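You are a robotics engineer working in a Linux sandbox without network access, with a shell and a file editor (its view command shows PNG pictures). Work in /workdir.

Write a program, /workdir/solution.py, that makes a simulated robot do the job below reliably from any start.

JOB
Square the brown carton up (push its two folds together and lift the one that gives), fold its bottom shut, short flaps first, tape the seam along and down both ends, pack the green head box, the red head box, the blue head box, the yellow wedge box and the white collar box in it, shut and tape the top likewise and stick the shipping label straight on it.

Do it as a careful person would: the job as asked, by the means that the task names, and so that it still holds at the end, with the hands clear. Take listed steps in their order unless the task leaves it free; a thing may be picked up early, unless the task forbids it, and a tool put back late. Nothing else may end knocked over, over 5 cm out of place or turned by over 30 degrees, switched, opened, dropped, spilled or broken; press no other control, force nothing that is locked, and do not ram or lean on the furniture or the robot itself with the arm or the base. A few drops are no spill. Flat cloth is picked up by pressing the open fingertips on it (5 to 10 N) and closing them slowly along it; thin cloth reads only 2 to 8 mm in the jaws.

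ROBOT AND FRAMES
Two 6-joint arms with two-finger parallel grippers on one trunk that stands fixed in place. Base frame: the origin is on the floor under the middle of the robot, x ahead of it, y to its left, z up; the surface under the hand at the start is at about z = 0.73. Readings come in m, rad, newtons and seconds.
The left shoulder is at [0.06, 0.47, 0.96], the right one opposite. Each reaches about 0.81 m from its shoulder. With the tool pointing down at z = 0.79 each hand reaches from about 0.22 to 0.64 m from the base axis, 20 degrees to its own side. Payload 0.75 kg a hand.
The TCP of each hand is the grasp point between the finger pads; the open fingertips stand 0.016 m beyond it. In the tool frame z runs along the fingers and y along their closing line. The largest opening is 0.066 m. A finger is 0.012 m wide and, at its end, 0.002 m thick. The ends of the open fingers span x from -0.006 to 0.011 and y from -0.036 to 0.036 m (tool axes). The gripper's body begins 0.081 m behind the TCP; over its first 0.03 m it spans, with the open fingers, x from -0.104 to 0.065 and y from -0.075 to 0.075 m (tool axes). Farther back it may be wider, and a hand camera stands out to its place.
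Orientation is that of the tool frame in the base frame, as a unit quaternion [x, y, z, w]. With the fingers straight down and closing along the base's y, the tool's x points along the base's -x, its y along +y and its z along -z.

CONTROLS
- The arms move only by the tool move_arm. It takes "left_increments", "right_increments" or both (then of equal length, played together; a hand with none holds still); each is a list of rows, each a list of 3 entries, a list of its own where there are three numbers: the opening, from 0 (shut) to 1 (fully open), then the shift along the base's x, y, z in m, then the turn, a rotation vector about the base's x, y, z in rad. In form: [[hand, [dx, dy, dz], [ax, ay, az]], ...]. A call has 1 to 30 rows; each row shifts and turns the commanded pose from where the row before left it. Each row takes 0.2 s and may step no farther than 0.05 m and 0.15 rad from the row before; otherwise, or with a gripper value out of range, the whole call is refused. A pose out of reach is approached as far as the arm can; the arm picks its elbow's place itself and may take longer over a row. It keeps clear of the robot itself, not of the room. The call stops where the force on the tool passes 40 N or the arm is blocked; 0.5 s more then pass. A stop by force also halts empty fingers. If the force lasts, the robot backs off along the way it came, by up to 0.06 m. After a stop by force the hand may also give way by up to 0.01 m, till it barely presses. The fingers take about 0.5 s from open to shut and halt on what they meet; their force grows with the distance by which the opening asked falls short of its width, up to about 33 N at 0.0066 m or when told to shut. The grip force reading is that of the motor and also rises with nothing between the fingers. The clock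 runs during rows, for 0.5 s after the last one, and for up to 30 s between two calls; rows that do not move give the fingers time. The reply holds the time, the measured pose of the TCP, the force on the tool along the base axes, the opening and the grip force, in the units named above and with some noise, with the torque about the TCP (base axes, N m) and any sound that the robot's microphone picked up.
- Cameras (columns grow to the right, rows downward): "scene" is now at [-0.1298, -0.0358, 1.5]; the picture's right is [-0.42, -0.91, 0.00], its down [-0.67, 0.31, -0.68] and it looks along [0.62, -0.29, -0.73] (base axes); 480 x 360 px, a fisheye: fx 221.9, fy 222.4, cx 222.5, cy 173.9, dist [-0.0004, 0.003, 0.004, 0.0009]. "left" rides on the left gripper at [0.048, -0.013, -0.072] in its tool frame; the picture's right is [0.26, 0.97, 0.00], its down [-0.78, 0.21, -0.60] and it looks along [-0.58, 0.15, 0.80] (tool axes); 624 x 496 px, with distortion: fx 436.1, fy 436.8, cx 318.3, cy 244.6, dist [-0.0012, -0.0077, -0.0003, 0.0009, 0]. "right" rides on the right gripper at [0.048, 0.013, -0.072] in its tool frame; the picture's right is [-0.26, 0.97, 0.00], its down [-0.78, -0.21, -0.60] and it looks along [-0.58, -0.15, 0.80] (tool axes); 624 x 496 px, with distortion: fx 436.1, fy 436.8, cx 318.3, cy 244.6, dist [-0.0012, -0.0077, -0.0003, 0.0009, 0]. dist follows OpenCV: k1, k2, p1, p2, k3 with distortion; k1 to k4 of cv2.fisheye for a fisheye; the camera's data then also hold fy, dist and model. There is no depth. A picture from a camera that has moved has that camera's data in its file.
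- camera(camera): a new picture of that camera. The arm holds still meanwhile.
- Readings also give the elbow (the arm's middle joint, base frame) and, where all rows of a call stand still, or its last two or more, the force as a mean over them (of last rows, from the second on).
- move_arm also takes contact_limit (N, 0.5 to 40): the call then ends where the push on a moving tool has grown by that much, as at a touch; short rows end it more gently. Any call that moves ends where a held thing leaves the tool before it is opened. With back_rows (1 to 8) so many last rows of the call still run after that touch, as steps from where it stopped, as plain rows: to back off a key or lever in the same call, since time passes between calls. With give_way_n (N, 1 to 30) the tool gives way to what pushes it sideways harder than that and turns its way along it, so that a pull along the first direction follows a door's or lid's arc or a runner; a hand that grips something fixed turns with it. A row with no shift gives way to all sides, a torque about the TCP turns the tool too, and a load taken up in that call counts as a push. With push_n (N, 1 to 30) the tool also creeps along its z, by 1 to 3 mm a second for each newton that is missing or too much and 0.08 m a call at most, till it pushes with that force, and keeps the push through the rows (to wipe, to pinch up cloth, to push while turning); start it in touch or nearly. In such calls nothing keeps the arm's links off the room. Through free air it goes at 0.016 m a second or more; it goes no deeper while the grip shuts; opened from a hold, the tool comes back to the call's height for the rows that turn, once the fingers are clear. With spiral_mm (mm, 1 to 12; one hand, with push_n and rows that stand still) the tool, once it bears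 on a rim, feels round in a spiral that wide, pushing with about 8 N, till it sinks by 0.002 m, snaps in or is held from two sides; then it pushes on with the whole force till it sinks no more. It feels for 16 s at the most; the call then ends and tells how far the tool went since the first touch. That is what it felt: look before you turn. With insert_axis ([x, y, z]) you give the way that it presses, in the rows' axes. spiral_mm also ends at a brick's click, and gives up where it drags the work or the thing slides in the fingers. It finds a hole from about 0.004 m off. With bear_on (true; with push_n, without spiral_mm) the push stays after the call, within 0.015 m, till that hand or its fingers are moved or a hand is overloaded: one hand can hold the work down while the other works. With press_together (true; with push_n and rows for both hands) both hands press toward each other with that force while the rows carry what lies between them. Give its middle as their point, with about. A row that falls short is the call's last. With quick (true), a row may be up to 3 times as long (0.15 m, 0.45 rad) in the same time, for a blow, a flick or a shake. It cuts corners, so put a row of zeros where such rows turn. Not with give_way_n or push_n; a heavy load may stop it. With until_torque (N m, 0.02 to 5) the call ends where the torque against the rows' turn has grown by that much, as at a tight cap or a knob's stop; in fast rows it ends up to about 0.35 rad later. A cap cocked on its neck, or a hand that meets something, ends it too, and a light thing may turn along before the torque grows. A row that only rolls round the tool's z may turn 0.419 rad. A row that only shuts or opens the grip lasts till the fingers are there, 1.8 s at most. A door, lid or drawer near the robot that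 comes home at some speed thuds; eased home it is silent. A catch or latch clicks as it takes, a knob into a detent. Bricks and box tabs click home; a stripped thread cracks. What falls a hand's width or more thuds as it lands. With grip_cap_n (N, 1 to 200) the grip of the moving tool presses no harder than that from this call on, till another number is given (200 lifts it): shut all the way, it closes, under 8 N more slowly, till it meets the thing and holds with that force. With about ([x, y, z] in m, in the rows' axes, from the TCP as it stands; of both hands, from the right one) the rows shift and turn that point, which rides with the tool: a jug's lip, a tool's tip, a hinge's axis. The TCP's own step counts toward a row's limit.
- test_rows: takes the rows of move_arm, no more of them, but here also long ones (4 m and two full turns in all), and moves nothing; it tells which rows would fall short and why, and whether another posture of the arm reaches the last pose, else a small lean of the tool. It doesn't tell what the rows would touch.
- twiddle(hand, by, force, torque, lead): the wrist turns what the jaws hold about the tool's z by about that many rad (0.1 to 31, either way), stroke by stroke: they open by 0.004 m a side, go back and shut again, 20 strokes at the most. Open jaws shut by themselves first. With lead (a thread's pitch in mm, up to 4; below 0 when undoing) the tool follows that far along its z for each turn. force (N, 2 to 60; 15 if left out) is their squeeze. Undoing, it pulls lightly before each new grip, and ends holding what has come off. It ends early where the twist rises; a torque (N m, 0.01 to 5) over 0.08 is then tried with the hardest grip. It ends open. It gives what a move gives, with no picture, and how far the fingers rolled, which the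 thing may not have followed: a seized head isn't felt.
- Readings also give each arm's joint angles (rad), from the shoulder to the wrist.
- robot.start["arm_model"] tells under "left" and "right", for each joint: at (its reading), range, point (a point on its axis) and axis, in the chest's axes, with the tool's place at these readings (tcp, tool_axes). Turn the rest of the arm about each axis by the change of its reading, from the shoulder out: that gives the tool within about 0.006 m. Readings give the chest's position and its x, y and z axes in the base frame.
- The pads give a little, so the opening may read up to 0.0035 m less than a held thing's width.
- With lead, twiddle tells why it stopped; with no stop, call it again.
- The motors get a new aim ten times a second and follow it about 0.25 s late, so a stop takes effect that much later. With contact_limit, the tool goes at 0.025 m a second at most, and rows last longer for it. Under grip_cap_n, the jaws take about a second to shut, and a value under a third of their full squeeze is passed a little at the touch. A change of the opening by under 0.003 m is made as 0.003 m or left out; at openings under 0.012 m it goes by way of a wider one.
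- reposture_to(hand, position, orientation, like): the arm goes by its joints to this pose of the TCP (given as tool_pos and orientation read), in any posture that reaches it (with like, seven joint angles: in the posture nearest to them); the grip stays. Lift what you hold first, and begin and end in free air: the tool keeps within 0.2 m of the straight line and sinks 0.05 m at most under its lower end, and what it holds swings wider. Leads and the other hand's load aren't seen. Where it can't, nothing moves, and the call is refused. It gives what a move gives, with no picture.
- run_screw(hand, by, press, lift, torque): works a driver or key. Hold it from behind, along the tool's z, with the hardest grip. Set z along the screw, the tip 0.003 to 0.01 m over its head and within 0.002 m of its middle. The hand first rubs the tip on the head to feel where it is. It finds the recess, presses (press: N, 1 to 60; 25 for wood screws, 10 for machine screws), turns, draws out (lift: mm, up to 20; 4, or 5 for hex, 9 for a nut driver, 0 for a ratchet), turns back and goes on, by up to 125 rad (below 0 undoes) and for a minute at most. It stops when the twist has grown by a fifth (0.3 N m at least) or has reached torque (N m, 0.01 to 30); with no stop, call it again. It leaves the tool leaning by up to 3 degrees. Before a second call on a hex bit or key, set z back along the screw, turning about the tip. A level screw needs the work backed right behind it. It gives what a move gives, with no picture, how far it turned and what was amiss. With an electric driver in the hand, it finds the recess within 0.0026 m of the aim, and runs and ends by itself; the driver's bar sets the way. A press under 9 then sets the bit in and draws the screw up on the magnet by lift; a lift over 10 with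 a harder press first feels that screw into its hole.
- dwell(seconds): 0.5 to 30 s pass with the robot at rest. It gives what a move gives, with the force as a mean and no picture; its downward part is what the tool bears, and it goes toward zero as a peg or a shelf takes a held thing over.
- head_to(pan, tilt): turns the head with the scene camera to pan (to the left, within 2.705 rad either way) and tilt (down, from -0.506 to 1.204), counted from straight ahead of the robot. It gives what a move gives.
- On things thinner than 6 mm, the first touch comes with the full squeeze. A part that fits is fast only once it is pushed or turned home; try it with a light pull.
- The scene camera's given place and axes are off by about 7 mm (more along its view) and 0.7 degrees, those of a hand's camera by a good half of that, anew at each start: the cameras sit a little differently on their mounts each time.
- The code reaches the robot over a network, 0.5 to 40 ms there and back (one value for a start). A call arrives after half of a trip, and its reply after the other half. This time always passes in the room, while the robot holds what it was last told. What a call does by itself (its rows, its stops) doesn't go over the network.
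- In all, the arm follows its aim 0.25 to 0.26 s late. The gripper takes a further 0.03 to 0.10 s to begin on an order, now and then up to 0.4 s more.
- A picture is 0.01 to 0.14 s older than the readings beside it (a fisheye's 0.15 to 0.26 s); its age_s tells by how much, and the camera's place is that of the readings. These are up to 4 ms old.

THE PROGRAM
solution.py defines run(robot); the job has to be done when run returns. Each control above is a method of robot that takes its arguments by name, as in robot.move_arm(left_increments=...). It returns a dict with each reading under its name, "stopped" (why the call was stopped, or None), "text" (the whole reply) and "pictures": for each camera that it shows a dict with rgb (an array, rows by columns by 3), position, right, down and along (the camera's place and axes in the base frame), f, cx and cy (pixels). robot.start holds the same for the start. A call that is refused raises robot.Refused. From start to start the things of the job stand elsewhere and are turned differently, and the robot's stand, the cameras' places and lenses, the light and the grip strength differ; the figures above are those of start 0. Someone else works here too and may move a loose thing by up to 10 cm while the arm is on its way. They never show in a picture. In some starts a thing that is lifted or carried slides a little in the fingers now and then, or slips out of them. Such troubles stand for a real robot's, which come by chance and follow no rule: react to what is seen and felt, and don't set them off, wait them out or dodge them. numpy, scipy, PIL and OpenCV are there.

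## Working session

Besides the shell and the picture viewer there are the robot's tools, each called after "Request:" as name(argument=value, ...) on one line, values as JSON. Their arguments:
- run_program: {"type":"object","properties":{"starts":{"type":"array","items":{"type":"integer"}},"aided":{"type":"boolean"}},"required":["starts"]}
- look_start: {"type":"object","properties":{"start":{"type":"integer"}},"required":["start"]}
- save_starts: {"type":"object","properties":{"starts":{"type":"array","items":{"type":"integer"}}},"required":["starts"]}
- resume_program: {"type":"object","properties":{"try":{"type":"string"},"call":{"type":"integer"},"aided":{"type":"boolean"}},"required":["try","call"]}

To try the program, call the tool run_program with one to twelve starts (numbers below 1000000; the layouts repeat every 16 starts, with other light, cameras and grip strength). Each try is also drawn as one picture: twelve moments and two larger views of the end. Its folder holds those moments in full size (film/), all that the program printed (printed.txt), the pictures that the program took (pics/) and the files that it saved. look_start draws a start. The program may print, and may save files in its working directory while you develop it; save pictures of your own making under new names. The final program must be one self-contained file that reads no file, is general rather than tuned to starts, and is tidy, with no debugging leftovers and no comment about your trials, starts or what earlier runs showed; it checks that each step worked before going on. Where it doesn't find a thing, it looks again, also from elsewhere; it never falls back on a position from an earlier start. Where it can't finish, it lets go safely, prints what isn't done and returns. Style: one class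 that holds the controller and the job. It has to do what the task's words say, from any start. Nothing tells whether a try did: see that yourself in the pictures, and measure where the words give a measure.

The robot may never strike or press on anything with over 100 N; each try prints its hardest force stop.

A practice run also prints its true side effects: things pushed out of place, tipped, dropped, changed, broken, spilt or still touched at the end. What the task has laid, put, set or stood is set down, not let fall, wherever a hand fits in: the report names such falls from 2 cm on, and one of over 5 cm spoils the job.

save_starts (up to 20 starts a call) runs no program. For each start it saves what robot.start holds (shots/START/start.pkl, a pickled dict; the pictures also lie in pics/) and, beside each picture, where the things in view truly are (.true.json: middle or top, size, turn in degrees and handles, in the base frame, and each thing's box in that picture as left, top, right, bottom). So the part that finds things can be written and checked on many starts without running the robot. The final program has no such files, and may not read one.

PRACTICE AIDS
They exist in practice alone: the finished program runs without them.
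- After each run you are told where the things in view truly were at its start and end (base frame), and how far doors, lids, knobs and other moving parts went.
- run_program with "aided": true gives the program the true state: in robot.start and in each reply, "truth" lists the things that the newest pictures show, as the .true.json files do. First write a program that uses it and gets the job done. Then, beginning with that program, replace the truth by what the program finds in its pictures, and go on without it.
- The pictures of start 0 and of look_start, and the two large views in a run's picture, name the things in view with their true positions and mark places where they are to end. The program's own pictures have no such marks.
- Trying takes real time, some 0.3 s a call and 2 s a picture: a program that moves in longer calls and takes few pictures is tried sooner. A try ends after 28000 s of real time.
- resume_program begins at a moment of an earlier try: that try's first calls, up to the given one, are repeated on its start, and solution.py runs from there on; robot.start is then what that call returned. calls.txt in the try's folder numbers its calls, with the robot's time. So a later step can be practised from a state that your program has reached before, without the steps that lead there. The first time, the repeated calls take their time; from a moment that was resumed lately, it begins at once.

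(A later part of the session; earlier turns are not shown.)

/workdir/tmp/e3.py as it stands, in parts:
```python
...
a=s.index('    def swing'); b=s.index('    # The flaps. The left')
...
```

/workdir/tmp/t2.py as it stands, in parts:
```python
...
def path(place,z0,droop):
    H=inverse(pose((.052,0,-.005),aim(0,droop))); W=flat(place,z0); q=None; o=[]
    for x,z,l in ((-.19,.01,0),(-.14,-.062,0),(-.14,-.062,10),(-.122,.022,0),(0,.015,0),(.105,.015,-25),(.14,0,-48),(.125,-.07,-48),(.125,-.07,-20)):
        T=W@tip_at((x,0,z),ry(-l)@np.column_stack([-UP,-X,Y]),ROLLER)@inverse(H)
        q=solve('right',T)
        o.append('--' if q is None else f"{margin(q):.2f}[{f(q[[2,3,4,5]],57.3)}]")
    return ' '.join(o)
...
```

Request:
run_program(starts=[140,141,142,143,144,145,146,147,148,149,150,151])

```text
start 140: the program ran to its end; ended at 1011 s after 568 calls; force stops 0; side effects: none; picture: runs/109_start140/film.png
truly, at the start (base frame, m): brown carton middle [0.355, -0.14, 0.732], turned -90.0 degrees; green head box middle [0.278, 0.0, 0.745], turned -12.0 degrees; brown carton inside top [0.313, -0.14, 0.808], turned -90.0 degrees; red head box middle [0.368, 0.174, 0.746], turned 99.0 degrees; blue head box middle [0.568, 0.139, 0.747], turned 100.0 degrees; yellow wedge box middle [0.274, 0.204, 0.745], turned 20.0 degrees; white collar box middle [0.412, 0.286, 0.744], turned 45.0 degrees; shipping label middle [0.585, -0.045, 0.805], turned -90.0 degrees; brown carton back wall middle [0.355, -0.29, 0.741], turned to 178.0 degrees (shut 90.0, open 0.0); brown carton left wall middle [0.355, -0.105, 0.738], turned to 2.0 degrees (shut 90.0, open 0.0); brown carton back top flap middle [0.441, -0.29, 0.741], turned to 0.0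 degrees (shut 90.0, open 0.0); brown carton back bottom flap middle [0.269, -0.29, 0.741], turned to 0.0 degrees (shut 90.0, open 0.0); brown carton front top flap middle [0.441, -0.14, 0.732], turned to 0.0 degrees (shut 90.0, open 0.0); brown carton left top flap middle [0.437, -0.105, 0.738], turned to 0.0 degrees (shut 90.0, open 0.0); brown carton front bottom flap middle [0.269, -0.14, 0.732], turned to 0.0 degrees (shut 90.0, open 0.0); brown carton left bottom flap middle [0.273, -0.105, 0.738], turned to 0.0 degrees (shut 90.0, open 0.0)
truly, at the end (base frame, m): brown carton middle [0.368, -0.219, 0.78], turned -76.0 degrees; white collar box middle [0.327, -0.206, 0.783], turned -76.0 degrees; shipping label middle [0.319, -0.223, 0.83], turned 15.0 degrees; red tape gun middle [0.418, -0.551, 0.759], turned 10.0 degrees
truly, parts that move: brown carton back wall turns from 90 (shut) to 0 (open) degrees: 178 at the start, 45 to 178 on the way, 88 at the end; brown carton left wall turns from 90 (shut) to 0 (open) degrees: 2 at the start, 2 to 135.1 on the way, 92 at the end; brown carton back top flap turns from 90 (shut) to 0 (open) degrees: 0 at the start, -60.6 to 90.3 on the way, 90.1 at the end; brown carton back bottom flap turns from 90 (shut) to 0 (open) degrees: 0 at the start, 0 to 90.5 on the way, 90 at the end; brown carton front top flap turns from 90 (shut) to 0 (open) degrees: 0 at the start, -57.8 to 90.5 on the way, 90.3 at the end; brown carton left top flap turns from 90 (shut) to 0 (open) degrees: 0 at the start, 0 to 98.3 on the way, 90 at the end; brown carton front bottom flap turns from 90 (shut) to 0 (open) degrees: 0 at the start, 0 to 90.5 on the way, 90 at the end; brown carton left bottom flap turns from 90 (shut) to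 0 (open) degrees: 0 at the start, 0 to 159.3 on the way, 89.7 at the end
The carton is packed, taped and labelled.

start 141: the program ran to its end; ended at 1007 s after 561 calls; force stops 0; side effects: none; picture: runs/109_start141/film.png
truly, at the start (base frame, m): brown carton middle [0.355, -0.09, 0.732], turned -90.0 degrees; green head box middle [0.298, 0.166, 0.745], turned -179.0 degrees; brown carton inside top [0.313, -0.09, 0.808], turned -90.0 degrees; red head box middle [0.464, 0.11, 0.746], turned -108.0 degrees; blue head box middle [0.433, 0.22, 0.747], turned -165.0 degrees; yellow wedge box middle [0.577, 0.127, 0.745], turned 81.0 degrees; white collar box middle [0.541, 0.269, 0.744], turned 59.0 degrees; shipping label middle [0.585, 0.005, 0.805], turned -90.0 degrees; brown carton left wall middle [0.355, -0.055, 0.738], turned to 2.0 degrees (shut 90.0, open 0.0); brown carton front bottom flap middle [0.269, -0.09, 0.732], turned to 0.0 degrees (shut 90.0, open 0.0); brown carton left bottom flap middle [0.273, -0.055, 0.738], turned to 0.0 degrees (shut 90.0, open 0.0); brown carton back wall middle [0.355, -0.24, 0.741], turned to 178.0 degrees (shut 90.0, open 0.0); brown carton back bottom flap middle [0.269, -0.24, 0.741], turned to 0.0 degrees (shut 90.0, open 0.0); brown carton left top flap middle [0.437, -0.055, 0.738], turned to 0.0 degrees (shut 90.0, open 0.0); brown carton front top flap middle [0.441, -0.09, 0.732], turned to 0.0 degrees (shut 90.0, open 0.0); brown carton back top flap middle [0.441, -0.24, 0.741], turned to 0.0 degrees (shut 90.0, open 0.0)
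truly, at the end (base frame, m): brown carton middle [0.366, -0.218, 0.78], turned -79.0 degrees; white collar box middle [0.327, -0.211, 0.784], turned -77.0 degrees; shipping label middle [0.318, -0.225, 0.83], turned 12.0 degrees; red tape gun middle [0.418, -0.5, 0.759], turned 9.0 degrees
truly, parts that move: brown carton left wall turns from 90 (shut) to 0 (open) degrees: 2 at the start, 2 to 135.1 on the way, 87.4 at the end; brown carton front bottom flap turns from 90 (shut) to 0 (open) degrees: 0 at the start, 0 to 90.5 on the way, 90.1 at the end; brown carton left bottom flap turns from 90 (shut) to 0 (open) degrees: 0 at the start, 0 to 158.8 on the way, 89.7 at the end; brown carton back wall turns from 90 (shut) to 0 (open) degrees: 178 at the start, 45 to 178 on the way, 92.6 at the end; brown carton back bottom flap turns from 90 (shut) to 0 (open) degrees: 0 at the start, 0 to 90.5 on the way, 90.1 at the end; brown carton left top flap turns from 90 (shut) to 0 (open) degrees: 0 at the start, 0 to 108.1 on the way, 90 at the end; brown carton front top flap turns from 90 (shut) to 0 (open) degrees: 0 at the start, -63.9 to 90.8 on the way, 90.3 at the end; brown carton back top flap turns from 90 (shut) to 0 (open) degrees: 0 at the start, -62.2 to 90.5 on the way, 90 at the end
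The carton is packed, taped and labelled.

start 142: the program ran to its end; ended at 1142 s after 628 calls; force stops 0; side effects: none; picture: runs/109_start142/film.png
truly, at the start (base frame, m): brown carton middle [0.38, -0.224, 0.732], turned -92.0 degrees; green head box middle [0.263, -0.078, 0.745], turned -140.0 degrees; brown carton inside top [0.338, -0.223, 0.808], turned -92.0 degrees; red head box middle [0.374, 0.037, 0.746], turned -33.0 degrees; blue head box middle [0.284, 0.162, 0.747], turned -77.0 degrees; yellow wedge box middle [0.55, -0.235, 0.745], turned 149.0 degrees; white collar box middle [0.525, -0.018, 0.744], turned -154.0 degrees; shipping label middle [0.624, -0.118, 0.805], turned -89.0 degrees; brown carton back wall middle [0.376, -0.374, 0.741], turned to 178.0 degrees (shut 90.0, open 0.0); brown carton back bottom flap middle [0.29, -0.371, 0.741], turned to 0.0 degrees (shut 90.0, open 0.0); brown carton back top flap middle [0.462, -0.376, 0.741], turned to 0.0 degrees (shut 90.0, open 0.0); brown carton front bottom flap middle [0.294, -0.222, 0.732], turned to 0.0 degrees (shut 90.0, open 0.0); brown carton left wall middle [0.381, -0.189, 0.738], turned to 2.0 degrees (shut 90.0, open 0.0); brown carton left bottom flap middle [0.299, -0.187, 0.738], turned to 0.0 degrees (shut 90.0, open 0.0); brown carton front top flap middle [0.467, -0.226, 0.732], turned to 0.0 degrees (shut 90.0, open 0.0); brown carton left top flap middle [0.464, -0.191, 0.738], turned to 0.0 degrees (shut 90.0, open 0.0)
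truly, at the end (base frame, m): brown carton middle [0.367, -0.213, 0.78], turned -79.0 degrees; white collar box middle [0.328, -0.208, 0.784], turned -79.0 degrees; shipping label middle [0.317, -0.217, 0.83], turned 12.0 degrees; red tape gun middle [0.443, -0.663, 0.759], turned 28.0 degrees
truly, parts that move: brown carton back wall turns from 90 (shut) to 0 (open) degrees: 178 at the start, 45 to 178 on the way, 92.1 at the end; brown carton back bottom flap turns from 90 (shut) to 0 (open) degrees: 0 at the start, 0 to 90.6 on the way, 90 at the end; brown carton back top flap turns from 90 (shut) to 0 (open) degrees: 0 at the start, -62.7 to 90.4 on the way, 90.1 at the end; brown carton front bottom flap turns from 90 (shut) to 0 (open) degrees: 0 at the start, 0 to 90.6 on the way, 90 at the end; brown carton left wall turns from 90 (shut) to 0 (open) degrees: 2 at the start, 2 to 135.1 on the way, 87.9 at the end; brown carton left bottom flap turns from 90 (shut) to 0 (open) degrees: 0 at the start, 0 to 159 on the way, 89.7 at the end; brown carton front top flap turns from 90 (shut) to 0 (open) degrees: 0 at the start, -60.3 to 90.8 on the way, 90.3 at the end; brown carton left top flap turns from 90 (shut) to 0 (open) degrees: 0 at the start, 0 to 108.8 on the way, 90 at the end
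The carton is packed, taped and labelled.

start 143: the program ran to its end; ended at 1161 s after 657 calls; force stops 0; side effects: none; picture: runs/109_start143/film.png
truly, at the start (base frame, m): brown carton middle [0.336, -0.105, 0.732], turned -92.0 degrees; green head box middle [0.388, 0.061, 0.745], turned -172.0 degrees; brown carton inside top [0.294, -0.103, 0.808], turned -92.0 degrees; red head box middle [0.276, 0.172, 0.746], turned 170.0 degrees; blue head box middle [0.382, 0.269, 0.747], turned -6.0 degrees; yellow wedge box middle [0.412, 0.146, 0.745], turned 132.0 degrees; white collar box middle [0.524, -0.172, 0.744], turned 42.0 degrees; shipping label middle [0.618, 0.073, 0.805], turned -64.0 degrees; brown carton left wall middle [0.337, -0.069, 0.738], turned to 2.0 degrees (shut 90.0, open 0.0); brown carton left bottom flap middle [0.255, -0.066, 0.738], turned to 0.0 degrees (shut 90.0, open 0.0); brown carton left top flap middle [0.42, -0.072, 0.738], turned to 0.0 degrees (shut 90.0, open 0.0); brown carton front top flap middle [0.422, -0.108, 0.732], turned to 0.0 degrees (shut 90.0, open 0.0); brown carton back wall middle [0.33, -0.254, 0.741], turned to 178.0 degrees (shut 90.0, open 0.0); brown carton back bottom flap middle [0.244, -0.251, 0.741], turned to 0.0 degrees (shut 90.0, open 0.0); brown carton back top flap middle [0.417, -0.257, 0.741], turned to 0.0 degrees (shut 90.0, open 0.0); label feeder middle [0.641, 0.085, 0.767], turned -64.0 degrees
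truly, at the end (base frame, m): brown carton middle [0.383, -0.209, 0.78], turned -81.0 degrees; shipping label middle [0.336, -0.215, 0.83], turned 10.0 degrees; red tape gun middle [0.419, -0.499, 0.759], turned 19.0 degrees
truly, parts that move: brown carton left wall turns from 90 (shut) to 0 (open) degrees: 2 at the start, 2 to 135.1 on the way, 87.5 at the end; brown carton left bottom flap turns from 90 (shut) to 0 (open) degrees: 0 at the start, 0 to 158.2 on the way, 89.7 at the end; brown carton left top flap turns from 90 (shut) to 0 (open) degrees: 0 at the start, 0 to 101.7 on the way, 90 at the end; brown carton front top flap turns from 90 (shut) to 0 (open) degrees: 0 at the start, -59.8 to 90.6 on the way, 90.3 at the end; brown carton back wall turns from 90 (shut) to 0 (open) degrees: 178 at the start, 45 to 178 on the way, 92.5 at the end; brown carton back bottom flap turns from 90 (shut) to 0 (open) degrees: 0 at the start, 0 to 90.5 on the way, 90 at the end; brown carton back top flap turns from 90 (shut) to 0 (open) degrees: 0 at the start, -60 to 90.4 on the way, 90 at the end; brown carton front bottom flap turns from 90 (shut) to 0 (open) degrees: 0 at the start, -2.2 to 90.4 on the way, 90 at the end
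The carton is packed, taped and labelled.

start 144: the program ran to its end; ended at 987 s after 535 calls; force stops 0; side effects: none; picture: runs/109_start144/film.png
truly, at the start (base frame, m): brown carton middle [0.355, -0.14, 0.732], turned -90.0 degrees; green head box middle [0.464, 0.138, 0.745], turned -101.0 degrees; brown carton inside top [0.313, -0.14, 0.808], turned -90.0 degrees; red head box middle [0.269, 0.167, 0.746], turned -108.0 degrees; blue head box middle [0.437, 0.229, 0.747], turned -171.0 degrees; yellow wedge box middle [0.625, 0.069, 0.745], turned 177.0 degrees; white collar box middle [0.55, 0.196, 0.744], turned 10.0 degrees; shipping label middle [0.585, -0.045, 0.805], turned -90.0 degrees; brown carton left wall middle [0.355, -0.105, 0.738], turned to 2.0 degrees (shut 90.0, open 0.0); brown carton left bottom flap middle [0.273, -0.105, 0.738], turned to 0.0 degrees (shut 90.0, open 0.0); brown carton front bottom flap middle [0.269, -0.14, 0.732], turned to 0.0 degrees (shut 90.0, open 0.0); brown carton left top flap middle [0.437, -0.105, 0.738], turned to 0.0 degrees (shut 90.0, open 0.0); brown carton front top flap middle [0.441, -0.14, 0.732], turned to 0.0 degrees (shut 90.0, open 0.0); brown carton back wall middle [0.355, -0.29, 0.741], turned to 178.0 degrees (shut 90.0, open 0.0); brown carton back bottom flap middle [0.269, -0.29, 0.741], turned to 0.0 degrees (shut 90.0, open 0.0); brown carton back top flap middle [0.441, -0.29, 0.741], turned to 0.0 degrees (shut 90.0, open 0.0)
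truly, at the end (base frame, m): brown carton middle [0.376, -0.217, 0.78], turned -81.0 degrees; shipping label middle [0.329, -0.22, 0.83], turned 10.0 degrees; red tape gun middle [0.42, -0.551, 0.759], turned 9.0 degrees
truly, parts that move: brown carton left wall turns from 90 (shut) to 0 (open) degrees: 2 at the start, 2 to 135.1 on the way, 87.5 at the end; brown carton left bottom flap turns from 90 (shut) to 0 (open) degrees: 0 at the start, 0 to 158.6 on the way, 89.7 at the end; brown carton front bottom flap turns from 90 (shut) to 0 (open) degrees: 0 at the start, -1.5 to 90.5 on the way, 90.1 at the end; brown carton left top flap turns from 90 (shut) to 0 (open) degrees: 0 at the start, 0 to 99.6 on the way, 90 at the end; brown carton front top flap turns from 90 (shut) to 0 (open) degrees: 0 at the start, -59.3 to 90.6 on the way, 90.3 at the end; brown carton back wall turns from 90 (shut) to 0 (open) degrees: 178 at the start, 45 to 178 on the way, 92.5 at the end; brown carton back bottom flap turns from 90 (shut) to 0 (open) degrees: 0 at the start, 0 to 90.5 on the way, 90 at the end; brown carton back top flap turns from 90 (shut) to 0 (open) degrees: 0 at the start, -67.3 to 90.4 on the way, 90 at the end
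The carton is packed, taped and labelled.

start 145: the program ran to its end; ended at 1353 s after 774 calls; force stops 0; side effects: none; picture: runs/109_start145/film.png
truly, at the start (base frame, m): brown carton middle [0.399, -0.112, 0.732], turned -81.0 degrees; green head box middle [0.565, 0.11, 0.745], turned -137.0 degrees; brown carton inside top [0.357, -0.118, 0.808], turned -81.0 degrees; red head box middle [0.257, 0.096, 0.746], turned 177.0 degrees; blue head box middle [0.283, 0.256, 0.747], turned -116.0 degrees; yellow wedge box middle [0.432, 0.092, 0.745], turned -81.0 degrees; white collar box middle [0.49, 0.265, 0.744], turned -105.0 degrees; shipping label middle [0.575, -0.041, 0.805], turned -110.0 degrees; brown carton left wall middle [0.393, -0.077, 0.738], turned to 2.0 degrees (shut 90.0, open 0.0); brown carton front bottom flap middle [0.314, -0.125, 0.732], turned to 0.0 degrees (shut 90.0, open 0.0); brown carton left bottom flap middle [0.312, -0.09, 0.738], turned to 0.0 degrees (shut 90.0, open 0.0); brown carton back wall middle [0.423, -0.26, 0.741], turned to 178.0 degrees (shut 90.0, open 0.0); brown carton front top flap middle [0.484, -0.098, 0.732], turned to 0.0 degrees (shut 90.0, open 0.0); brown carton left top flap middle [0.475, -0.064, 0.738], turned to 0.0 degrees (shut 90.0, open 0.0); brown carton back bottom flap middle [0.338, -0.273, 0.741], turned to 0.0 degrees (shut 90.0, open 0.0); brown carton back top flap middle [0.508, -0.246, 0.741], turned to 0.0 degrees (shut 90.0, open 0.0)
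truly, at the end (base frame, m): shipping label middle [0.324, -0.231, 0.83], turned -168.0 degrees; red tape gun middle [0.401, -0.502, 0.759], turned 13.0 degrees
truly, parts that move: brown carton left wall turns from 90 (shut) to 0 (open) degrees: 2 at the start, 2 to 135.1 on the way, 87.5 at the end; brown carton front bottom flap turns from 90 (shut) to 0 (open) degrees: 0 at the start, -1 to 90.5 on the way, 90 at the end; brown carton left bottom flap turns from 90 (shut) to 0 (open) degrees: 0 at the start, -13.5 to 158.8 on the way, 89.7 at the end; brown carton back wall turns from 90 (shut) to 0 (open) degrees: 178 at the start, 45 to 178 on the way, 92.5 at the end; brown carton front top flap turns from 90 (shut) to 0 (open) degrees: 0 at the start, -57.3 to 90.6 on the way, 90.3 at the end; brown carton left top flap turns from 90 (shut) to 0 (open) degrees: 0 at the start, -5 to 100.3 on the way, 90 at the end; brown carton back bottom flap turns from 90 (shut) to 0 (open) degrees: 0 at the start, -2.4 to 90.5 on the way, 90 at the end; brown carton back top flap turns from 90 (shut) to 0 (open) degrees: 0 at the start, -67.2 to 90.4 on the way, 90.1 at the end
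Trouble with laying the things out: a move was cut short (stopped in row 3 (left hand): the held thing left the tool; the commanded pose is now the measured one)
Trouble with laying the things out: a move was cut short (stopped in row 3 (left hand): the held thing left the tool; the commanded pose is now the measured one)
Trouble with squaring the carton: the flat carton could not be laid out
Trouble with taping the bottom: the tape gun has slid in the fingers
Trouble with packing the blue box: the left hand was stopped on its way (stopped in row 12 (left hand): the held thing left the tool; the commanded pose is now the measured one)
The carton is packed, taped and labelled.

start 146: the program ran to its end; ended at 1022 s after 581 calls; force stops 0; side effects: none; picture: runs/109_start146/film.png
truly, at the start (base frame, m): brown carton middle [0.359, -0.201, 0.732], turned -106.0 degrees; green head box middle [0.277, -0.02, 0.745], turned -10.0 degrees; brown carton inside top [0.318, -0.19, 0.808], turned -106.0 degrees; red head box middle [0.249, 0.096, 0.746], turned 74.0 degrees; blue head box middle [0.425, 0.232, 0.747], turned 42.0 degrees; yellow wedge box middle [0.349, 0.128, 0.745], turned 24.0 degrees; white collar box middle [0.393, 0.036, 0.744], turned -47.0 degrees; shipping label middle [0.579, -0.057, 0.805], turned -120.0 degrees; brown carton left wall middle [0.368, -0.167, 0.738], turned to 2.0 degrees (shut 90.0, open 0.0); brown carton left bottom flap middle [0.289, -0.145, 0.738], turned to 0.0 degrees (shut 90.0, open 0.0); brown carton front bottom flap middle [0.276, -0.178, 0.732], turned to 0.0 degrees (shut 90.0, open 0.0); brown carton left top flap middle [0.448, -0.19, 0.738], turned to 0.0 degrees (shut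 90.0, open 0.0); brown carton front top flap middle [0.442, -0.224, 0.732], turned to 0.0 degrees (shut 90.0, open 0.0); brown carton back wall middle [0.318, -0.345, 0.741], turned to 178.0 degrees (shut 90.0, open 0.0); brown carton back bottom flap middle [0.235, -0.322, 0.741], turned to 0.0 degrees (shut 90.0, open 0.0); brown carton back top flap middle [0.401, -0.369, 0.741], turned to 0.0 degrees (shut 90.0, open 0.0)
truly, at the end (base frame, m): shipping label middle [0.317, -0.235, 0.83], turned -170.0 degrees; red tape gun middle [0.428, -0.609, 0.759], turned 23.0 degrees
truly, parts that move: brown carton left wall turns from 90 (shut) to 0 (open) degrees: 2 at the start, 2 to 135.1 on the way, 87.7 at the end; brown carton left bottom flap turns from 90 (shut) to 0 (open) degrees: 0 at the start, 0 to 158.7 on the way, 89.7 at the end; brown carton front bottom flap turns from 90 (shut) to 0 (open) degrees: 0 at the start, 0 to 90.6 on the way, 90 at the end; brown carton left top flap turns from 90 (shut) to 0 (open) degrees: 0 at the start, 0 to 98 on the way, 90 at the end; brown carton front top flap turns from 90 (shut) to 0 (open) degrees: 0 at the start, -58.6 to 90.6 on the way, 90.3 at the end; brown carton back wall turns from 90 (shut) to 0 (open) degrees: 178 at the start, 45 to 178 on the way, 92.3 at the end; brown carton back bottom flap turns from 90 (shut) to 0 (open) degrees: 0 at the start, 0 to 90.5 on the way, 90 at the end; brown carton back top flap turns from 90 (shut) to 0 (open) degrees: 0 at the start, -68.6 to 90.5 on the way, 90.1 at the end
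The carton is packed, taped and labelled.

start 147: the program ran to its end; ended at 1046 s after 577 calls; force stops 0; side effects: none; picture: runs/109_start147/film.png
truly, at the start (base frame, m): brown carton middle [0.301, -0.178, 0.732], turned -97.0 degrees; green head box middle [0.254, 0.004, 0.745], turned 74.0 degrees; brown carton inside top [0.259, -0.173, 0.808], turned -97.0 degrees; red head box middle [0.273, 0.137, 0.746], turned 47.0 degrees; blue head box middle [0.414, 0.128, 0.747], turned 111.0 degrees; yellow wedge box middle [0.505, 0.055, 0.745], turned 75.0 degrees; white collar box middle [0.543, 0.177, 0.744], turned -119.0 degrees; shipping label middle [0.575, -0.07, 0.805], turned -121.0 degrees; brown carton back top flap middle [0.369, -0.337, 0.741], turned to 0.0 degrees (shut 90.0, open 0.0); brown carton front top flap middle [0.387, -0.188, 0.732], turned to 0.0 degrees (shut 90.0, open 0.0); brown carton left top flap middle [0.387, -0.153, 0.738], turned to 0.0 degrees (shut 90.0, open 0.0); brown carton back wall middle [0.283, -0.327, 0.741], turned to 178.0 degrees (shut 90.0, open 0.0); brown carton left wall middle [0.305, -0.143, 0.738], turned to 2.0 degrees (shut 90.0, open 0.0); brown carton back bottom flap middle [0.197, -0.317, 0.741], turned to 0.0 degrees (shut 90.0, open 0.0); brown carton left bottom flap middle [0.223, -0.133, 0.738], turned to 0.0 degrees (shut 90.0, open 0.0); label feeder middle [0.597, -0.084, 0.767], turned -121.0 degrees
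truly, at the end (base frame, m): shipping label middle [0.329, -0.224, 0.83], turned -165.0 degrees; red tape gun middle [0.458, -0.626, 0.759], turned -9.0 degrees
truly, parts that move: brown carton back top flap turns from 90 (shut) to 0 (open) degrees: 0 at the start, -73.4 to 90.4 on the way, 90.1 at the end; brown carton front top flap turns from 90 (shut) to 0 (open) degrees: 0 at the start, -62.6 to 90.7 on the way, 90.3 at the end; brown carton left top flap turns from 90 (shut) to 0 (open) degrees: 0 at the start, 0 to 105.3 on the way, 90 at the end; brown carton back wall turns from 90 (shut) to 0 (open) degrees: 178 at the start, 45 to 178 on the way, 91.3 at the end; brown carton left wall turns from 90 (shut) to 0 (open) degrees: 2 at the start, 2 to 135.1 on the way, 88.7 at the end; brown carton back bottom flap turns from 90 (shut) to 0 (open) degrees: 0 at the start, -0.8 to 90.8 on the way, 90 at the end; brown carton left bottom flap turns from 90 (shut) to 0 (open) degrees: 0 at the start, 0 to 159.1 on the way, 89.7 at the end; brown carton front bottom flap turns from 90 (shut) to 0 (open) degrees: 0 at the start, -1.3 to 90.6 on the way, 90.1 at the end
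Trouble with laying the things out: the left hand was stopped on its way (stopped in row 4 (left hand): the held thing left the tool; the commanded pose is now the measured one)
Trouble with packing the red box: a move was cut short (stopped in row 3 (left hand): the held thing left the tool; the commanded pose is now the measured one)
The carton is packed, taped and labelled.

start 148: the program ran to its end; ended at 1270 s after 711 calls; force stops 0; side effects: none; picture: runs/109_start148/film.png
truly, at the start (base frame, m): brown carton middle [0.398, -0.289, 0.732], turned -117.0 degrees; green head box middle [0.53, 0.081, 0.745], turned -59.0 degrees; brown carton inside top [0.361, -0.27, 0.808], turned -117.0 degrees; red head box middle [0.414, 0.121, 0.746], turned -84.0 degrees; blue head box middle [0.274, -0.026, 0.747], turned 46.0 degrees; yellow wedge box middle [0.453, -0.068, 0.745], turned 75.0 degrees; white collar box middle [0.43, 0.236, 0.744], turned 114.0 degrees; shipping label middle [0.58, -0.177, 0.805], turned -99.0 degrees; brown carton left bottom flap middle [0.341, -0.22, 0.738], turned to 0.0 degrees (shut 90.0, open 0.0); brown carton front bottom flap middle [0.321, -0.25, 0.732], turned to 0.0 degrees (shut 90.0, open 0.0); brown carton left wall middle [0.414, -0.258, 0.738], turned to 2.0 degrees (shut 90.0, open 0.0); brown carton back bottom flap middle [0.253, -0.383, 0.741], turned to 0.0 degrees (shut 90.0, open 0.0); brown carton back wall middle [0.33, -0.422, 0.741], turned to 178.0 degrees (shut 90.0, open 0.0); brown carton left top flap middle [0.487, -0.295, 0.738], turned to 0.0 degrees (shut 90.0, open 0.0); brown carton front top flap middle [0.475, -0.328, 0.732], turned to 0.0 degrees (shut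 90.0, open 0.0); brown carton back top flap middle [0.407, -0.462, 0.741], turned to 0.0 degrees (shut 90.0, open 0.0)
truly, at the end (base frame, m): brown carton middle [0.41, -0.364, 0.78], turned -88.0 degrees; brown carton inside top [0.333, -0.367, 0.738], turned -88.0 degrees; shipping label middle [0.365, -0.366, 0.83], turned 3.0 degrees; brown carton right top flap middle [0.335, -0.443, 0.82], turned to 95.6 degrees (shut 90.0, open 0.0); brown carton right wall middle [0.337, -0.481, 0.78], turned to 87.6 degrees (shut 90.0, open 0.0); red tape gun middle [0.45, -0.659, 0.759], turned 22.0 degrees; brown carton back top flap middle [0.295, -0.374, 0.828], turned to 90.0 degrees (shut 90.0, open 0.0); brown carton right bottom flap middle [0.335, -0.443, 0.735], turned to 89.7 degrees (shut 90.0, open 0.0); brown carton back wall middle [0.257, -0.376, 0.78], turned to 92.4 degrees (shut 90.0, open 0.0); brown carton front top flap middle [0.372, -0.365, 0.828], turned to 90.3 degrees (shut 90.0, open 0.0)
truly, parts that move: brown carton left bottom flap turns from 90 (shut) to 0 (open) degrees: 0 at the start, 0 to 156.9 on the way, 89.7 at the end; brown carton front bottom flap turns from 90 (shut) to 0 (open) degrees: 0 at the start, 0 to 90.5 on the way, 90 at the end; brown carton left wall turns from 90 (shut) to 0 (open) degrees: 2 at the start, 2 to 135.1 on the way, 87.6 at the end; brown carton back bottom flap turns from 90 (shut) to 0 (open) degrees: 0 at the start, 0 to 90.5 on the way, 90 at the end; brown carton back wall turns from 90 (shut) to 0 (open) degrees: 178 at the start, 45 to 178 on the way, 92.4 at the end; brown carton left top flap turns from 90 (shut) to 0 (open) degrees: 0 at the start, 0 to 97.4 on the way, 90 at the end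; brown carton front top flap turns from 90 (shut) to 0 (open) degrees: 0 at the start, -60.1 to 90.5 on the way, 90.3 at the end; brown carton back top flap turns from 90 (shut) to 0 (open) degrees: 0 at the start, -62.4 to 90.5 on the way, 90 at the end
Trouble with taping the top: the carton cannot be held down
The carton is packed, taped and labelled.

start 149: the program ran to its end; ended at 999 s after 547 calls; force stops 0; side effects: none; picture: runs/109_start149/film.png
truly, at the start (base frame, m): brown carton middle [0.325, -0.204, 0.732], turned -66.0 degrees; green head box middle [0.533, 0.155, 0.745], turned -99.0 degrees; brown carton inside top [0.286, -0.221, 0.808], turned -66.0 degrees; red head box middle [0.471, 0.058, 0.746], turned -1.0 degrees; blue head box middle [0.446, 0.26, 0.747], turned -57.0 degrees; yellow wedge box middle [0.342, 0.164, 0.745], turned 123.0 degrees; white collar box middle [0.334, 0.063, 0.744], turned 112.0 degrees; shipping label middle [0.587, -0.112, 0.805], turned -70.0 degrees; brown carton back top flap middle [0.465, -0.305, 0.741], turned to 0.0 degrees (shut 90.0, open 0.0); brown carton back wall middle [0.386, -0.34, 0.741], turned to 178.0 degrees (shut 90.0, open 0.0); brown carton front top flap middle [0.404, -0.168, 0.732], turned to 0.0 degrees (shut 90.0, open 0.0); brown carton left top flap middle [0.386, -0.138, 0.738], turned to 0.0 degrees (shut 90.0, open 0.0); brown carton left wall middle [0.31, -0.171, 0.738], turned to 2.0 degrees (shut 90.0, open 0.0); brown carton back bottom flap middle [0.307, -0.376, 0.741], turned to 0.0 degrees (shut 90.0, open 0.0); label feeder middle [0.612, -0.103, 0.767], turned -70.0 degrees; brown carton left bottom flap middle [0.235,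 -0.205, 0.738], turned to 0.0 degrees (shut 90.0, open 0.0)
truly, at the end (base frame, m): brown carton middle [0.403, -0.361, 0.78], turned -82.0 degrees; brown carton inside top [0.327, -0.372, 0.738], turned -82.0 degrees; white collar box middle [0.365, -0.346, 0.784], turned -78.0 degrees; shipping label middle [0.358, -0.37, 0.83], turned 9.0 degrees; brown carton right top flap middle [0.337, -0.448, 0.82], turned to 96.7 degrees (shut 90.0, open 0.0); brown carton right wall middle [0.344, -0.486, 0.78], turned to 87.4 degrees (shut 90.0, open 0.0); brown carton back top flap middle [0.29, -0.384, 0.828], turned to 90.0 degrees (shut 90.0, open 0.0); brown carton back wall middle [0.252, -0.389, 0.78], turned to 92.6 degrees (shut 90.0, open 0.0); brown carton right bottom flap middle [0.337, -0.448, 0.735], turned to 89.7 degrees (shut 90.0, open 0.0); brown carton front top flap middle [0.365, -0.366, 0.828], turned to 90.3 degrees (shut 90.0, open 0.0); red tape gun middle [0.494, -0.606, 0.759], turned 16.0 degrees
truly, parts that move: brown carton back top flap turns from 90 (shut) to 0 (open) degrees: 0 at the start, -72.6 to 90.4 on the way, 90 at the end; brown carton back wall turns from 90 (shut) to 0 (open) degrees: 178 at the start, 45 to 178 on the way, 92.6 at the end; brown carton front top flap turns from 90 (shut) to 0 (open) degrees: 0 at the start, -57.6 to 90.5 on the way, 90.3 at the end; brown carton left top flap turns from 90 (shut) to 0 (open) degrees: 0 at the start, 0 to 99.3 on the way, 90 at the end; brown carton left wall turns from 90 (shut) to 0 (open) degrees: 2 at the start, 2 to 135.1 on the way, 87.4 at the end; brown carton back bottom flap turns from 90 (shut) to 0 (open) degrees: 0 at the start, 0 to 90.5 on the way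, 90.1 at the end; brown carton left bottom flap turns from 90 (shut) to 0 (open) degrees: 0 at the start, 0 to 158.3 on the way, 89.7 at the end; brown carton front bottom flap turns from 90 (shut) to 0 (open) degrees: 0 at the start, 0 to 90.5 on the way, 90.1 at the end
The carton is packed, taped and labelled.

start 150: the program ran to its end; ended at 594 s after 335 calls; force stops 4, the hardest at 46 N; side effects: none; picture: runs/109_start150/film.png
truly, at the start (base frame, m): green head box middle [0.397, -0.031, 0.745], turned 93.0 degrees; brown carton inside top [0.373, -0.262, 0.808], turned -117.0 degrees; red head box middle [0.267, -0.078, 0.746], turned 22.0 degrees; blue head box middle [0.327, 0.14, 0.747], turned -103.0 degrees; yellow wedge box middle [0.44, 0.062, 0.745], turned 8.0 degrees; white collar box middle [0.475, 0.172, 0.744], turned -130.0 degrees; shipping label middle [0.619, -0.128, 0.805], turned -129.0 degrees; brown carton back top flap middle [0.42, -0.454, 0.741], turned to 0.0 degrees (shut 90.0, open 0.0); brown carton back wall middle [0.343, -0.415, 0.741], turned to 178.0 degrees (shut 90.0, open 0.0); brown carton front top flap middle [0.487, -0.32, 0.732], turned to 0.0 degrees (shut 90.0, open 0.0); brown carton left top flap middle [0.5, -0.286, 0.738], turned to 0.0 degrees (shut 90.0, open 0.0); brown carton left wall middle [0.426, -0.25, 0.738], turned to 2.0 degrees (shut 90.0, open 0.0); brown carton back bottom flap middle [0.266, -0.376, 0.741], turned to 0.0 degrees (shut 90.0, open 0.0); brown carton left bottom flap middle [0.352, -0.213, 0.738], turned to 0.0 degrees (shut 90.0, open 0.0); brown carton front bottom flap middle [0.333, -0.242, 0.732], turned to 0.0 degrees (shut 90.0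, open 0.0); carton leaflet middle [0.74, -0.486, 0.863], turned -90.0 degrees
truly, at the end (base frame, m): brown carton middle [0.38, 0.041, 0.732], turned -117.0 degrees; green head box middle [0.556, 0.24, 0.745], turned 151.0 degrees; brown carton inside top [0.342, 0.06, 0.808], turned -117.0 degrees; red head box middle [0.561, -0.385, 0.746], turned 91.0 degrees; blue head box middle [0.38, 0.244, 0.747], turned -88.0 degrees; yellow wedge box middle [0.554, 0.116, 0.745], turned -59.0 degrees; white collar box middle [0.5, 0.201, 0.744], turned -145.0 degrees; shipping label middle [0.619, -0.128, 0.805], turned -129.0 degrees; red tape gun middle [0.432, -0.661, 0.759], turned 5.0 degrees
truly, parts that move: brown carton back top flap turns from 90 (shut) to 0 (open) degrees: 0 at the start, 0 to 0.5 on the way, 0.4 at the end; brown carton back wall turns from 90 (shut) to 0 (open) degrees: 178 at the start, 175.5 to 178 on the way, 178 at the end; brown carton front top flap turns from 90 (shut) to 0 (open) degrees: 0 at the start, -0.1 to 0.2 on the way, 0.1 at the end; brown carton left top flap turns from 90 (shut) to 0 (open) degrees: 0 at the start, 0 to 0.4 on the way, 0.2 at the end; brown carton left wall turns from 90 (shut) to 0 (open) degrees: 2 at the start, 2 to 4.5 on the way, 2 at the end; brown carton back bottom flap turns from 90 (shut) to 0 (open) degrees: 0 at the start, -0.1 to 0 on the way, 0 at the end; brown carton left bottom flap turns from 90 (shut) to 0 (open) degrees: 0 at the start, -0.1 to 0.4 on the way, 0.1 at the end; brown carton front bottom flap turns from 90 (shut) to 0 (open) degrees: 0 at the start, 0 to 0.6 on the way, 0.2 at the end
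Trouble with squaring the carton: the carton could not be squared
Trouble with squaring the carton: a move was cut short (stopped in row 3 (right hand): the force on the tool passed its limit at 41 N (the readings are from after the stop); the commanded pose is now the measured one)
Trouble with squaring the carton: a move was cut short (stopped in row 1 (right hand): the force on the tool passed its limit at 40 N (the readings are from after the stop); the commanded pose is now the measured one)
Trouble with squaring the carton: a move was cut short (stopped in row 1 (right hand): the force on the tool passed its limit at 46 N (the readings are from after the stop); the commanded pose is now the measured one)
Trouble with squaring the carton: a move was cut short (stopped in row 1 (right hand): the force on the tool passed its limit at 41 N (the readings are from after the stop); the commanded pose is now the measured one)
Not done: squaring the carton, standing it on its top, folding the bottom shut, taping the bottom, standing the carton upright, packing the green box, packing the red box, packing the blue box, packing the yellow box, packing the white box, folding the top shut, taping the top, sticking the label on, putting the tape gun back

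start 151: the program ran to its end; ended at 1022 s after 575 calls; force stops 0; side effects: none; picture: runs/109_start151/film.png
truly, at the start (base frame, m): brown carton middle [0.413, -0.155, 0.732], turned -78.0 degrees; green head box middle [0.484, 0.267, 0.745], turned 22.0 degrees; brown carton inside top [0.372, -0.164, 0.808], turned -78.0 degrees; red head box middle [0.619, 0.153, 0.746], turned -35.0 degrees; blue head box middle [0.327, 0.327, 0.747], turned 151.0 degrees; yellow wedge box middle [0.335, 0.096, 0.745], turned 102.0 degrees; white collar box middle [0.471, 0.087, 0.744], turned 46.0 degrees; shipping label middle [0.59, -0.064, 0.805], turned -79.0 degrees; brown carton left wall middle [0.405, -0.121, 0.738], turned to 2.0 degrees (shut 90.0, open 0.0); brown carton left bottom flap middle [0.325, -0.138, 0.738], turned to 0.0 degrees (shut 90.0, open 0.0); brown carton front bottom flap middle [0.328, -0.173, 0.732], turned to 0.0 degrees (shut 90.0, open 0.0); brown carton left top flap middle [0.486, -0.104, 0.738], turned to 0.0 degrees (shut 90.0, open 0.0); brown carton back wall middle [0.444, -0.302, 0.741], turned to 178.0 degrees (shut 90.0, open 0.0); brown carton front top flap middle [0.497, -0.137, 0.732], turned to 0.0 degrees (shut 90.0, open 0.0); brown carton back bottom flap middle [0.359, -0.319, 0.741], turned to 0.0 degrees (shut 90.0, open 0.0); brown carton back top flap middle [0.528, -0.284, 0.741], turned to 0.0 degrees (shut 90.0, open 0.0)
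truly, at the end (base frame, m): brown carton middle [0.371, -0.212, 0.78], turned -79.0 degrees; shipping label middle [0.318, -0.22, 0.83], turned 12.0 degrees; red tape gun middle [0.414, -0.575, 0.759], turned 0.0 degrees
truly, parts that move: brown carton left wall turns from 90 (shut) to 0 (open) degrees: 2 at the start, 2 to 135.1 on the way, 87.5 at the end; brown carton left bottom flap turns from 90 (shut) to 0 (open) degrees: 0 at the start, 0 to 159.3 on the way, 89.7 at the end; brown carton front bottom flap turns from 90 (shut) to 0 (open) degrees: 0 at the start, -0.1 to 90.5 on the way, 90 at the end; brown carton left top flap turns from 90 (shut) to 0 (open) degrees: 0 at the start, 0 to 95 on the way, 90 at the end; brown carton back wall turns from 90 (shut) to 0 (open) degrees: 178 at the start, 45 to 178 on the way, 92.5 at the end; brown carton front top flap turns from 90 (shut) to 0 (open) degrees: 0 at the start, -58.1 to 90.4 on the way, 90.3 at the end; brown carton back bottom flap turns from 90 (shut) to 0 (open) degrees: 0 at the start, 0 to 90.5 on the way, 90 at the end; brown carton back top flap turns from 90 (shut) to 0 (open) degrees: 0 at the start, -62 to 90.4 on the way, 90.1 at the end
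The carton is packed, taped and labelled.
```

```bash
cd /workdir; python3 - <<'E'
import cv2,glob,numpy as np,os
o=[]
for st in range(140,152):
    if st==150: continue
    ps=sorted(glob.glob(f'runs/109_start{st}/pics/*.png'),key=lambda p:int(os.path.basename(p).split('_')[0]))
    sc=[p for p in ps if 'scene' in p]; im=cv2.imread(sc[-1])[85:205,175:335]
    im=cv2.resize(im,None,fx=2.6,fy=2.6,interpolation=cv2.INTER_CUBIC); im=np.clip(im*min(2.2,max(1,235/np.percentile(im,99))),0,255).astype(np.uint8); cv2.putText(im,str(st),(3,14),0,.5,(0,255,255)); o.append(im)
o.append(o[0]*0)
cv2.imwrite('tmp/a.png',np.vstack([np.hstack(o[i:i+4]) for i in range(0,12,4)]))
E
ls runs/109_start150/pics | grep png | tr '\n' ' '; cat src/70_square.py
```

```text
000_left.png 000_right.png 000_scene.png 007_scene.png 010_right.png 012_right.png 015_right.png 018_right.png 020_right.png 024_left.png 027_left.png 029_left.png 032_left.png 034_left.png 037_scene.png 041_left.png 051_scene.png 060_left.png 068_scene.png 077_left.png 088_scene.png 100_right.png 108_scene.png 119_scene.png 120_scene.png 129_scene.png 138_scene.png 146_scene.png 147_scene.png 176_scene.png 198_scene.png 220_scene.png 242_scene.png 263_scene.png 284_scene.png 291_scene.png 292_scene.png 312_scene.png 313_scene.png 332_scene.png 333_scene.png 352_scene.png 353_scene.png 
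    # Squaring the carton.

    @staticmethod
    def dragging(hand, point, start, end):
        """The path of a fingertip that stays on one point of the flat carton."""
        path = []
        for share in np.linspace(0, 1, 5):
            spot = apply(flat(start + share * (end - start)), point)
            reach = (spot - SHOULDER[hand])[:2]
            tilt = np.interp(np.linalg.norm(reach), (.3, .55), (-10, 11))
            path.append(tip_at(spot, aim(bearing(reach), tilt, bearing(reach))))
        return path

    def drag(self, points, start, end):
        paths = {hand: self.dragging(hand, point, start, end) for hand, point in points.items()}
        for hand in paths:
            self.grip[hand] = 0.
            self.go(hand, shifted(paths[hand][0], UP * .06), room=.02)
        self.glide({hand: path[0] for hand, path in paths.items()}, speed=.06)
        if not self.move({hand: self.goal[hand] for hand in paths}, wait=8, push_n=11):
            self.move({hand: path[1:] for hand, path in paths.items()}, speed=.04, push_n=11)
        REP('dragged')
        self.glide({hand: shifted(self.goal[hand], UP * .07) for hand in paths}, speed=.1)
        self.places['carton'] = end

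    def pulls(self, start):
        """Pulls of the right hand on the flat carton's left end, each with its cost and where the carton trails to."""
        ring = [(x, y, .005) for x in np.linspace(-.26, .11, 14) for y in (-.124, .124)]
        ring += [(x, y, .005) for x in (-.26, .11) for y in np.linspace(-.1, .1, 8)]
        others = self.obstacles('carton')
        for side, way, length in product((-.1, 0, .1), range(45, 181, 15), (.04, .08, .12)):
            point, step = np.array([.09, side, .011]), rz(way) @ X * length
            heading = start[2] + 1300 * abs(side) * np.cross(rz(start[2]) @ unit(point + X * .075), step)[2]
            end = np.r_[(apply(flat(start), point) + step - rz(heading) @ point)[:2], heading]
            swept = np.vstack([apply(flat(start + share * (end - start)), ring) for share in (.25, .5, .75, 1)])
            room = min(distances(swept, others[1:]).min(), swept[:, 0].min() - .135, .015)
            if self.ease('right', self.dragging('right', point, start, end), others) > 0:
                yield np.linalg.norm((end - SQUARING) * (1, 1, .004)) - 10 * room, point, end

    def lay_out_carton(self):
        """Drags the flat carton to where both hands can square it."""
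        for _ in range(8):
            self.seek('carton')
            place = self.places['carton']
            place[2] = 90 + wrap(place[2] - 90)
            if np.linalg.norm((place - SQUARING) / (.012, .015, 4)) < 1.2:
                return
            points = [point for point in ((.09, side, .011) for side in (.06, .03, 0, -.03))
                      if self.ease('left', self.dragging('left', point, place, SQUARING)) > 0]
            if points:
                self.drag({'left': points[0], 'right': (-.12, 0, .015)}, place, SQUARING)
            else:
                pulls = sorted(self.pulls(place), key=lambda pull: pull[0])
                require(pulls, 'the flat carton cannot be reached')
                _, point, end = pulls[0]
                self.drag({'right': point}, place, end)
                self.park('right')
        raise RuntimeError('the flat carton could not be laid out')

    def backstop(self, tilt, out=0., lift=0.):
        """The left fingertip on the table before the left fold."""
        return flat(self.places['carton']) @ tip_at((LENGTH / 2 + .004 + out, 0, lift), aim(180, tilt, -90))

    def set_backstop(self, tilt):
        """Presses the left fingertip on the table a little before the fold; returns the table's height as felt."""
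        self.grip['left'] = 0.
        self.go('left', self.backstop(tilt, .018, .06))
        self.glide({'left': self.backstop(tilt, .009, .014)}, speed=.1)
        floor = -self.touch('left', self.backstop(tilt, .009)) - .003
        self.glide({'left': self.backstop(tilt, .009, floor)}, speed=.04, push={'left': -UP * 5})
        return floor

    def push_folds(self):
        """Pushes the flat carton's folds together, nearly as hard as the arms allow, and lifts the right one as it gives."""
        base, scale = flat(self.places['carton']), 1.

        def finger(corner, lift, out=0.):
            point = (-LENGTH / 2 - WIDTH * cos(corner) - .004 - out, 0, WIDTH * (sin(corner) - sin(2)) + lift)
            return base @ tip_at(point, aim(0, np.interp(corner, (10, 32), (17, 25)), 90))

        floor = self.set_backstop(31)
        self.grip['right'] = 0.
        self.go('right', finger(2, .06, .012))
        self.glide({'right': finger(2, .014, .01)}, speed=.1)
        level = .004 - self.touch('right', finger(2, 0, .01))
        self.glide({'right': finger(2, level, .01)})
        self.settle('right', within=.0015, tries=2)
        REP('ready')
        for corner, force in PUSHES:
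            # The left tip yields a little, or it would ride up over the fold.
            pushes = {'left': -base[:3, 0] * max(force * scale - 8, 0) - UP * 4, 'right': base[:3, 0] * force * scale}
            if self.move({'left': self.backstop(31 if corner < 48 else 48, .006, floor),
                          'right': finger(corner, level - .00008 * corner)}, speed=.04, turn=.3, push=pushes):
                break
            if corner == 2:
                felt = max(np.linalg.norm(self.reply[hand + '_wrist_force']) for hand in HANDS)
                scale = np.clip(scale * (34 - 1.3 * (26 - force)) / felt, .8, 1.3) if force > 10 else 1.
            REP(f'{corner} {force} {scale:.2f}')
        else:
            self.glide({'right': [finger(corner, level) for corner in (70, 55, 40)]}, speed=.06)
        self.glide({'left': [self.backstop(48, .02, .01), self.backstop(48, .06, .07)],
                    'right': [shifted(self.goal['right'], step - base[:3, 0] * .05) for step in (0, UP * .08)]}, speed=.08)
        self.corner = 30.

    def overbend(self):
        """Bends the half-open carton well past square, so that it springs back to square."""
        base = flat(self.places['carton'])
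        along = base[:3, 0]

        def fork(corner, lift=0., out=0.):
            """One finger behind the right fold, and the other's tip on the upper wall."""
            x = JAW - out - LENGTH / 2 - WIDTH * cos(corner) - BOARD * sin(corner)
            return base @ tip_at((x, 0, 2 * BOARD + WIDTH * sin(corner) + lift), aim(0, 13, 90), TIP + Y * JAW / 2)

        floor = self.set_backstop(48)
        self.grip['right'], self.contact['right'] = 1., TIP - Y * JAW / 2 - UP * .01
        self.go('right', fork(self.corner, .05, .02))
        self.glide({'right': fork(self.corner, .003, .018)}, speed=.08)
        self.settle('right', within=.003, tries=1)
        self.places['carton'][:2] += along[:2] * .009  # it slides up to the left fingertip
        base = flat(self.places['carton'])
        for corner in np.linspace(self.corner, 95, 5):
            self.glide({'left': self.backstop(48, -.004, floor), 'right': fork(corner, .002)},
                       speed=.05, push={'left': -UP * 5, 'right': along * 8})
            REP(round(corner))
        self.glide({'right': fork(97)}, speed=.04, push={'right': along * 4 - UP * 10})
        self.glide({'left': [self.backstop(48, .05, .01), self.backstop(48, .12, .1)]})
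        REP('left gone')
        self.move({'right': [fork(corner) for corner in range(100, 136, 5)]}, speed=.05,
                  push={'right': along * 3 - UP * 8})
        REP('135')
        self.move({'right': fork(137)}, push={'right': along * 9 - UP * 21}, wait=5)
        REP('max')
        self.glide({'right': [fork(corner, .002) for corner in range(135, 89, -5)] + [fork(90, .05, .01)]}, speed=.06)
        self.contact['right'], self.corner = TIP, 84.
        self.glide({'right': fork(90, .07, .14)})

    def square(self):
        for _ in range(6):
            if self.corner < 12:
                self.corner = 2.
                self.lay_out_carton()
                MARK('laid')
                self.push_folds()
            else:
                self.overbend()
            self.see_carton(doubt=.008, corner=30)
            MARK('opened')
            if abs(self.corner - 90) < 12:
                return
        raise RuntimeError('the carton could not be squared')
```

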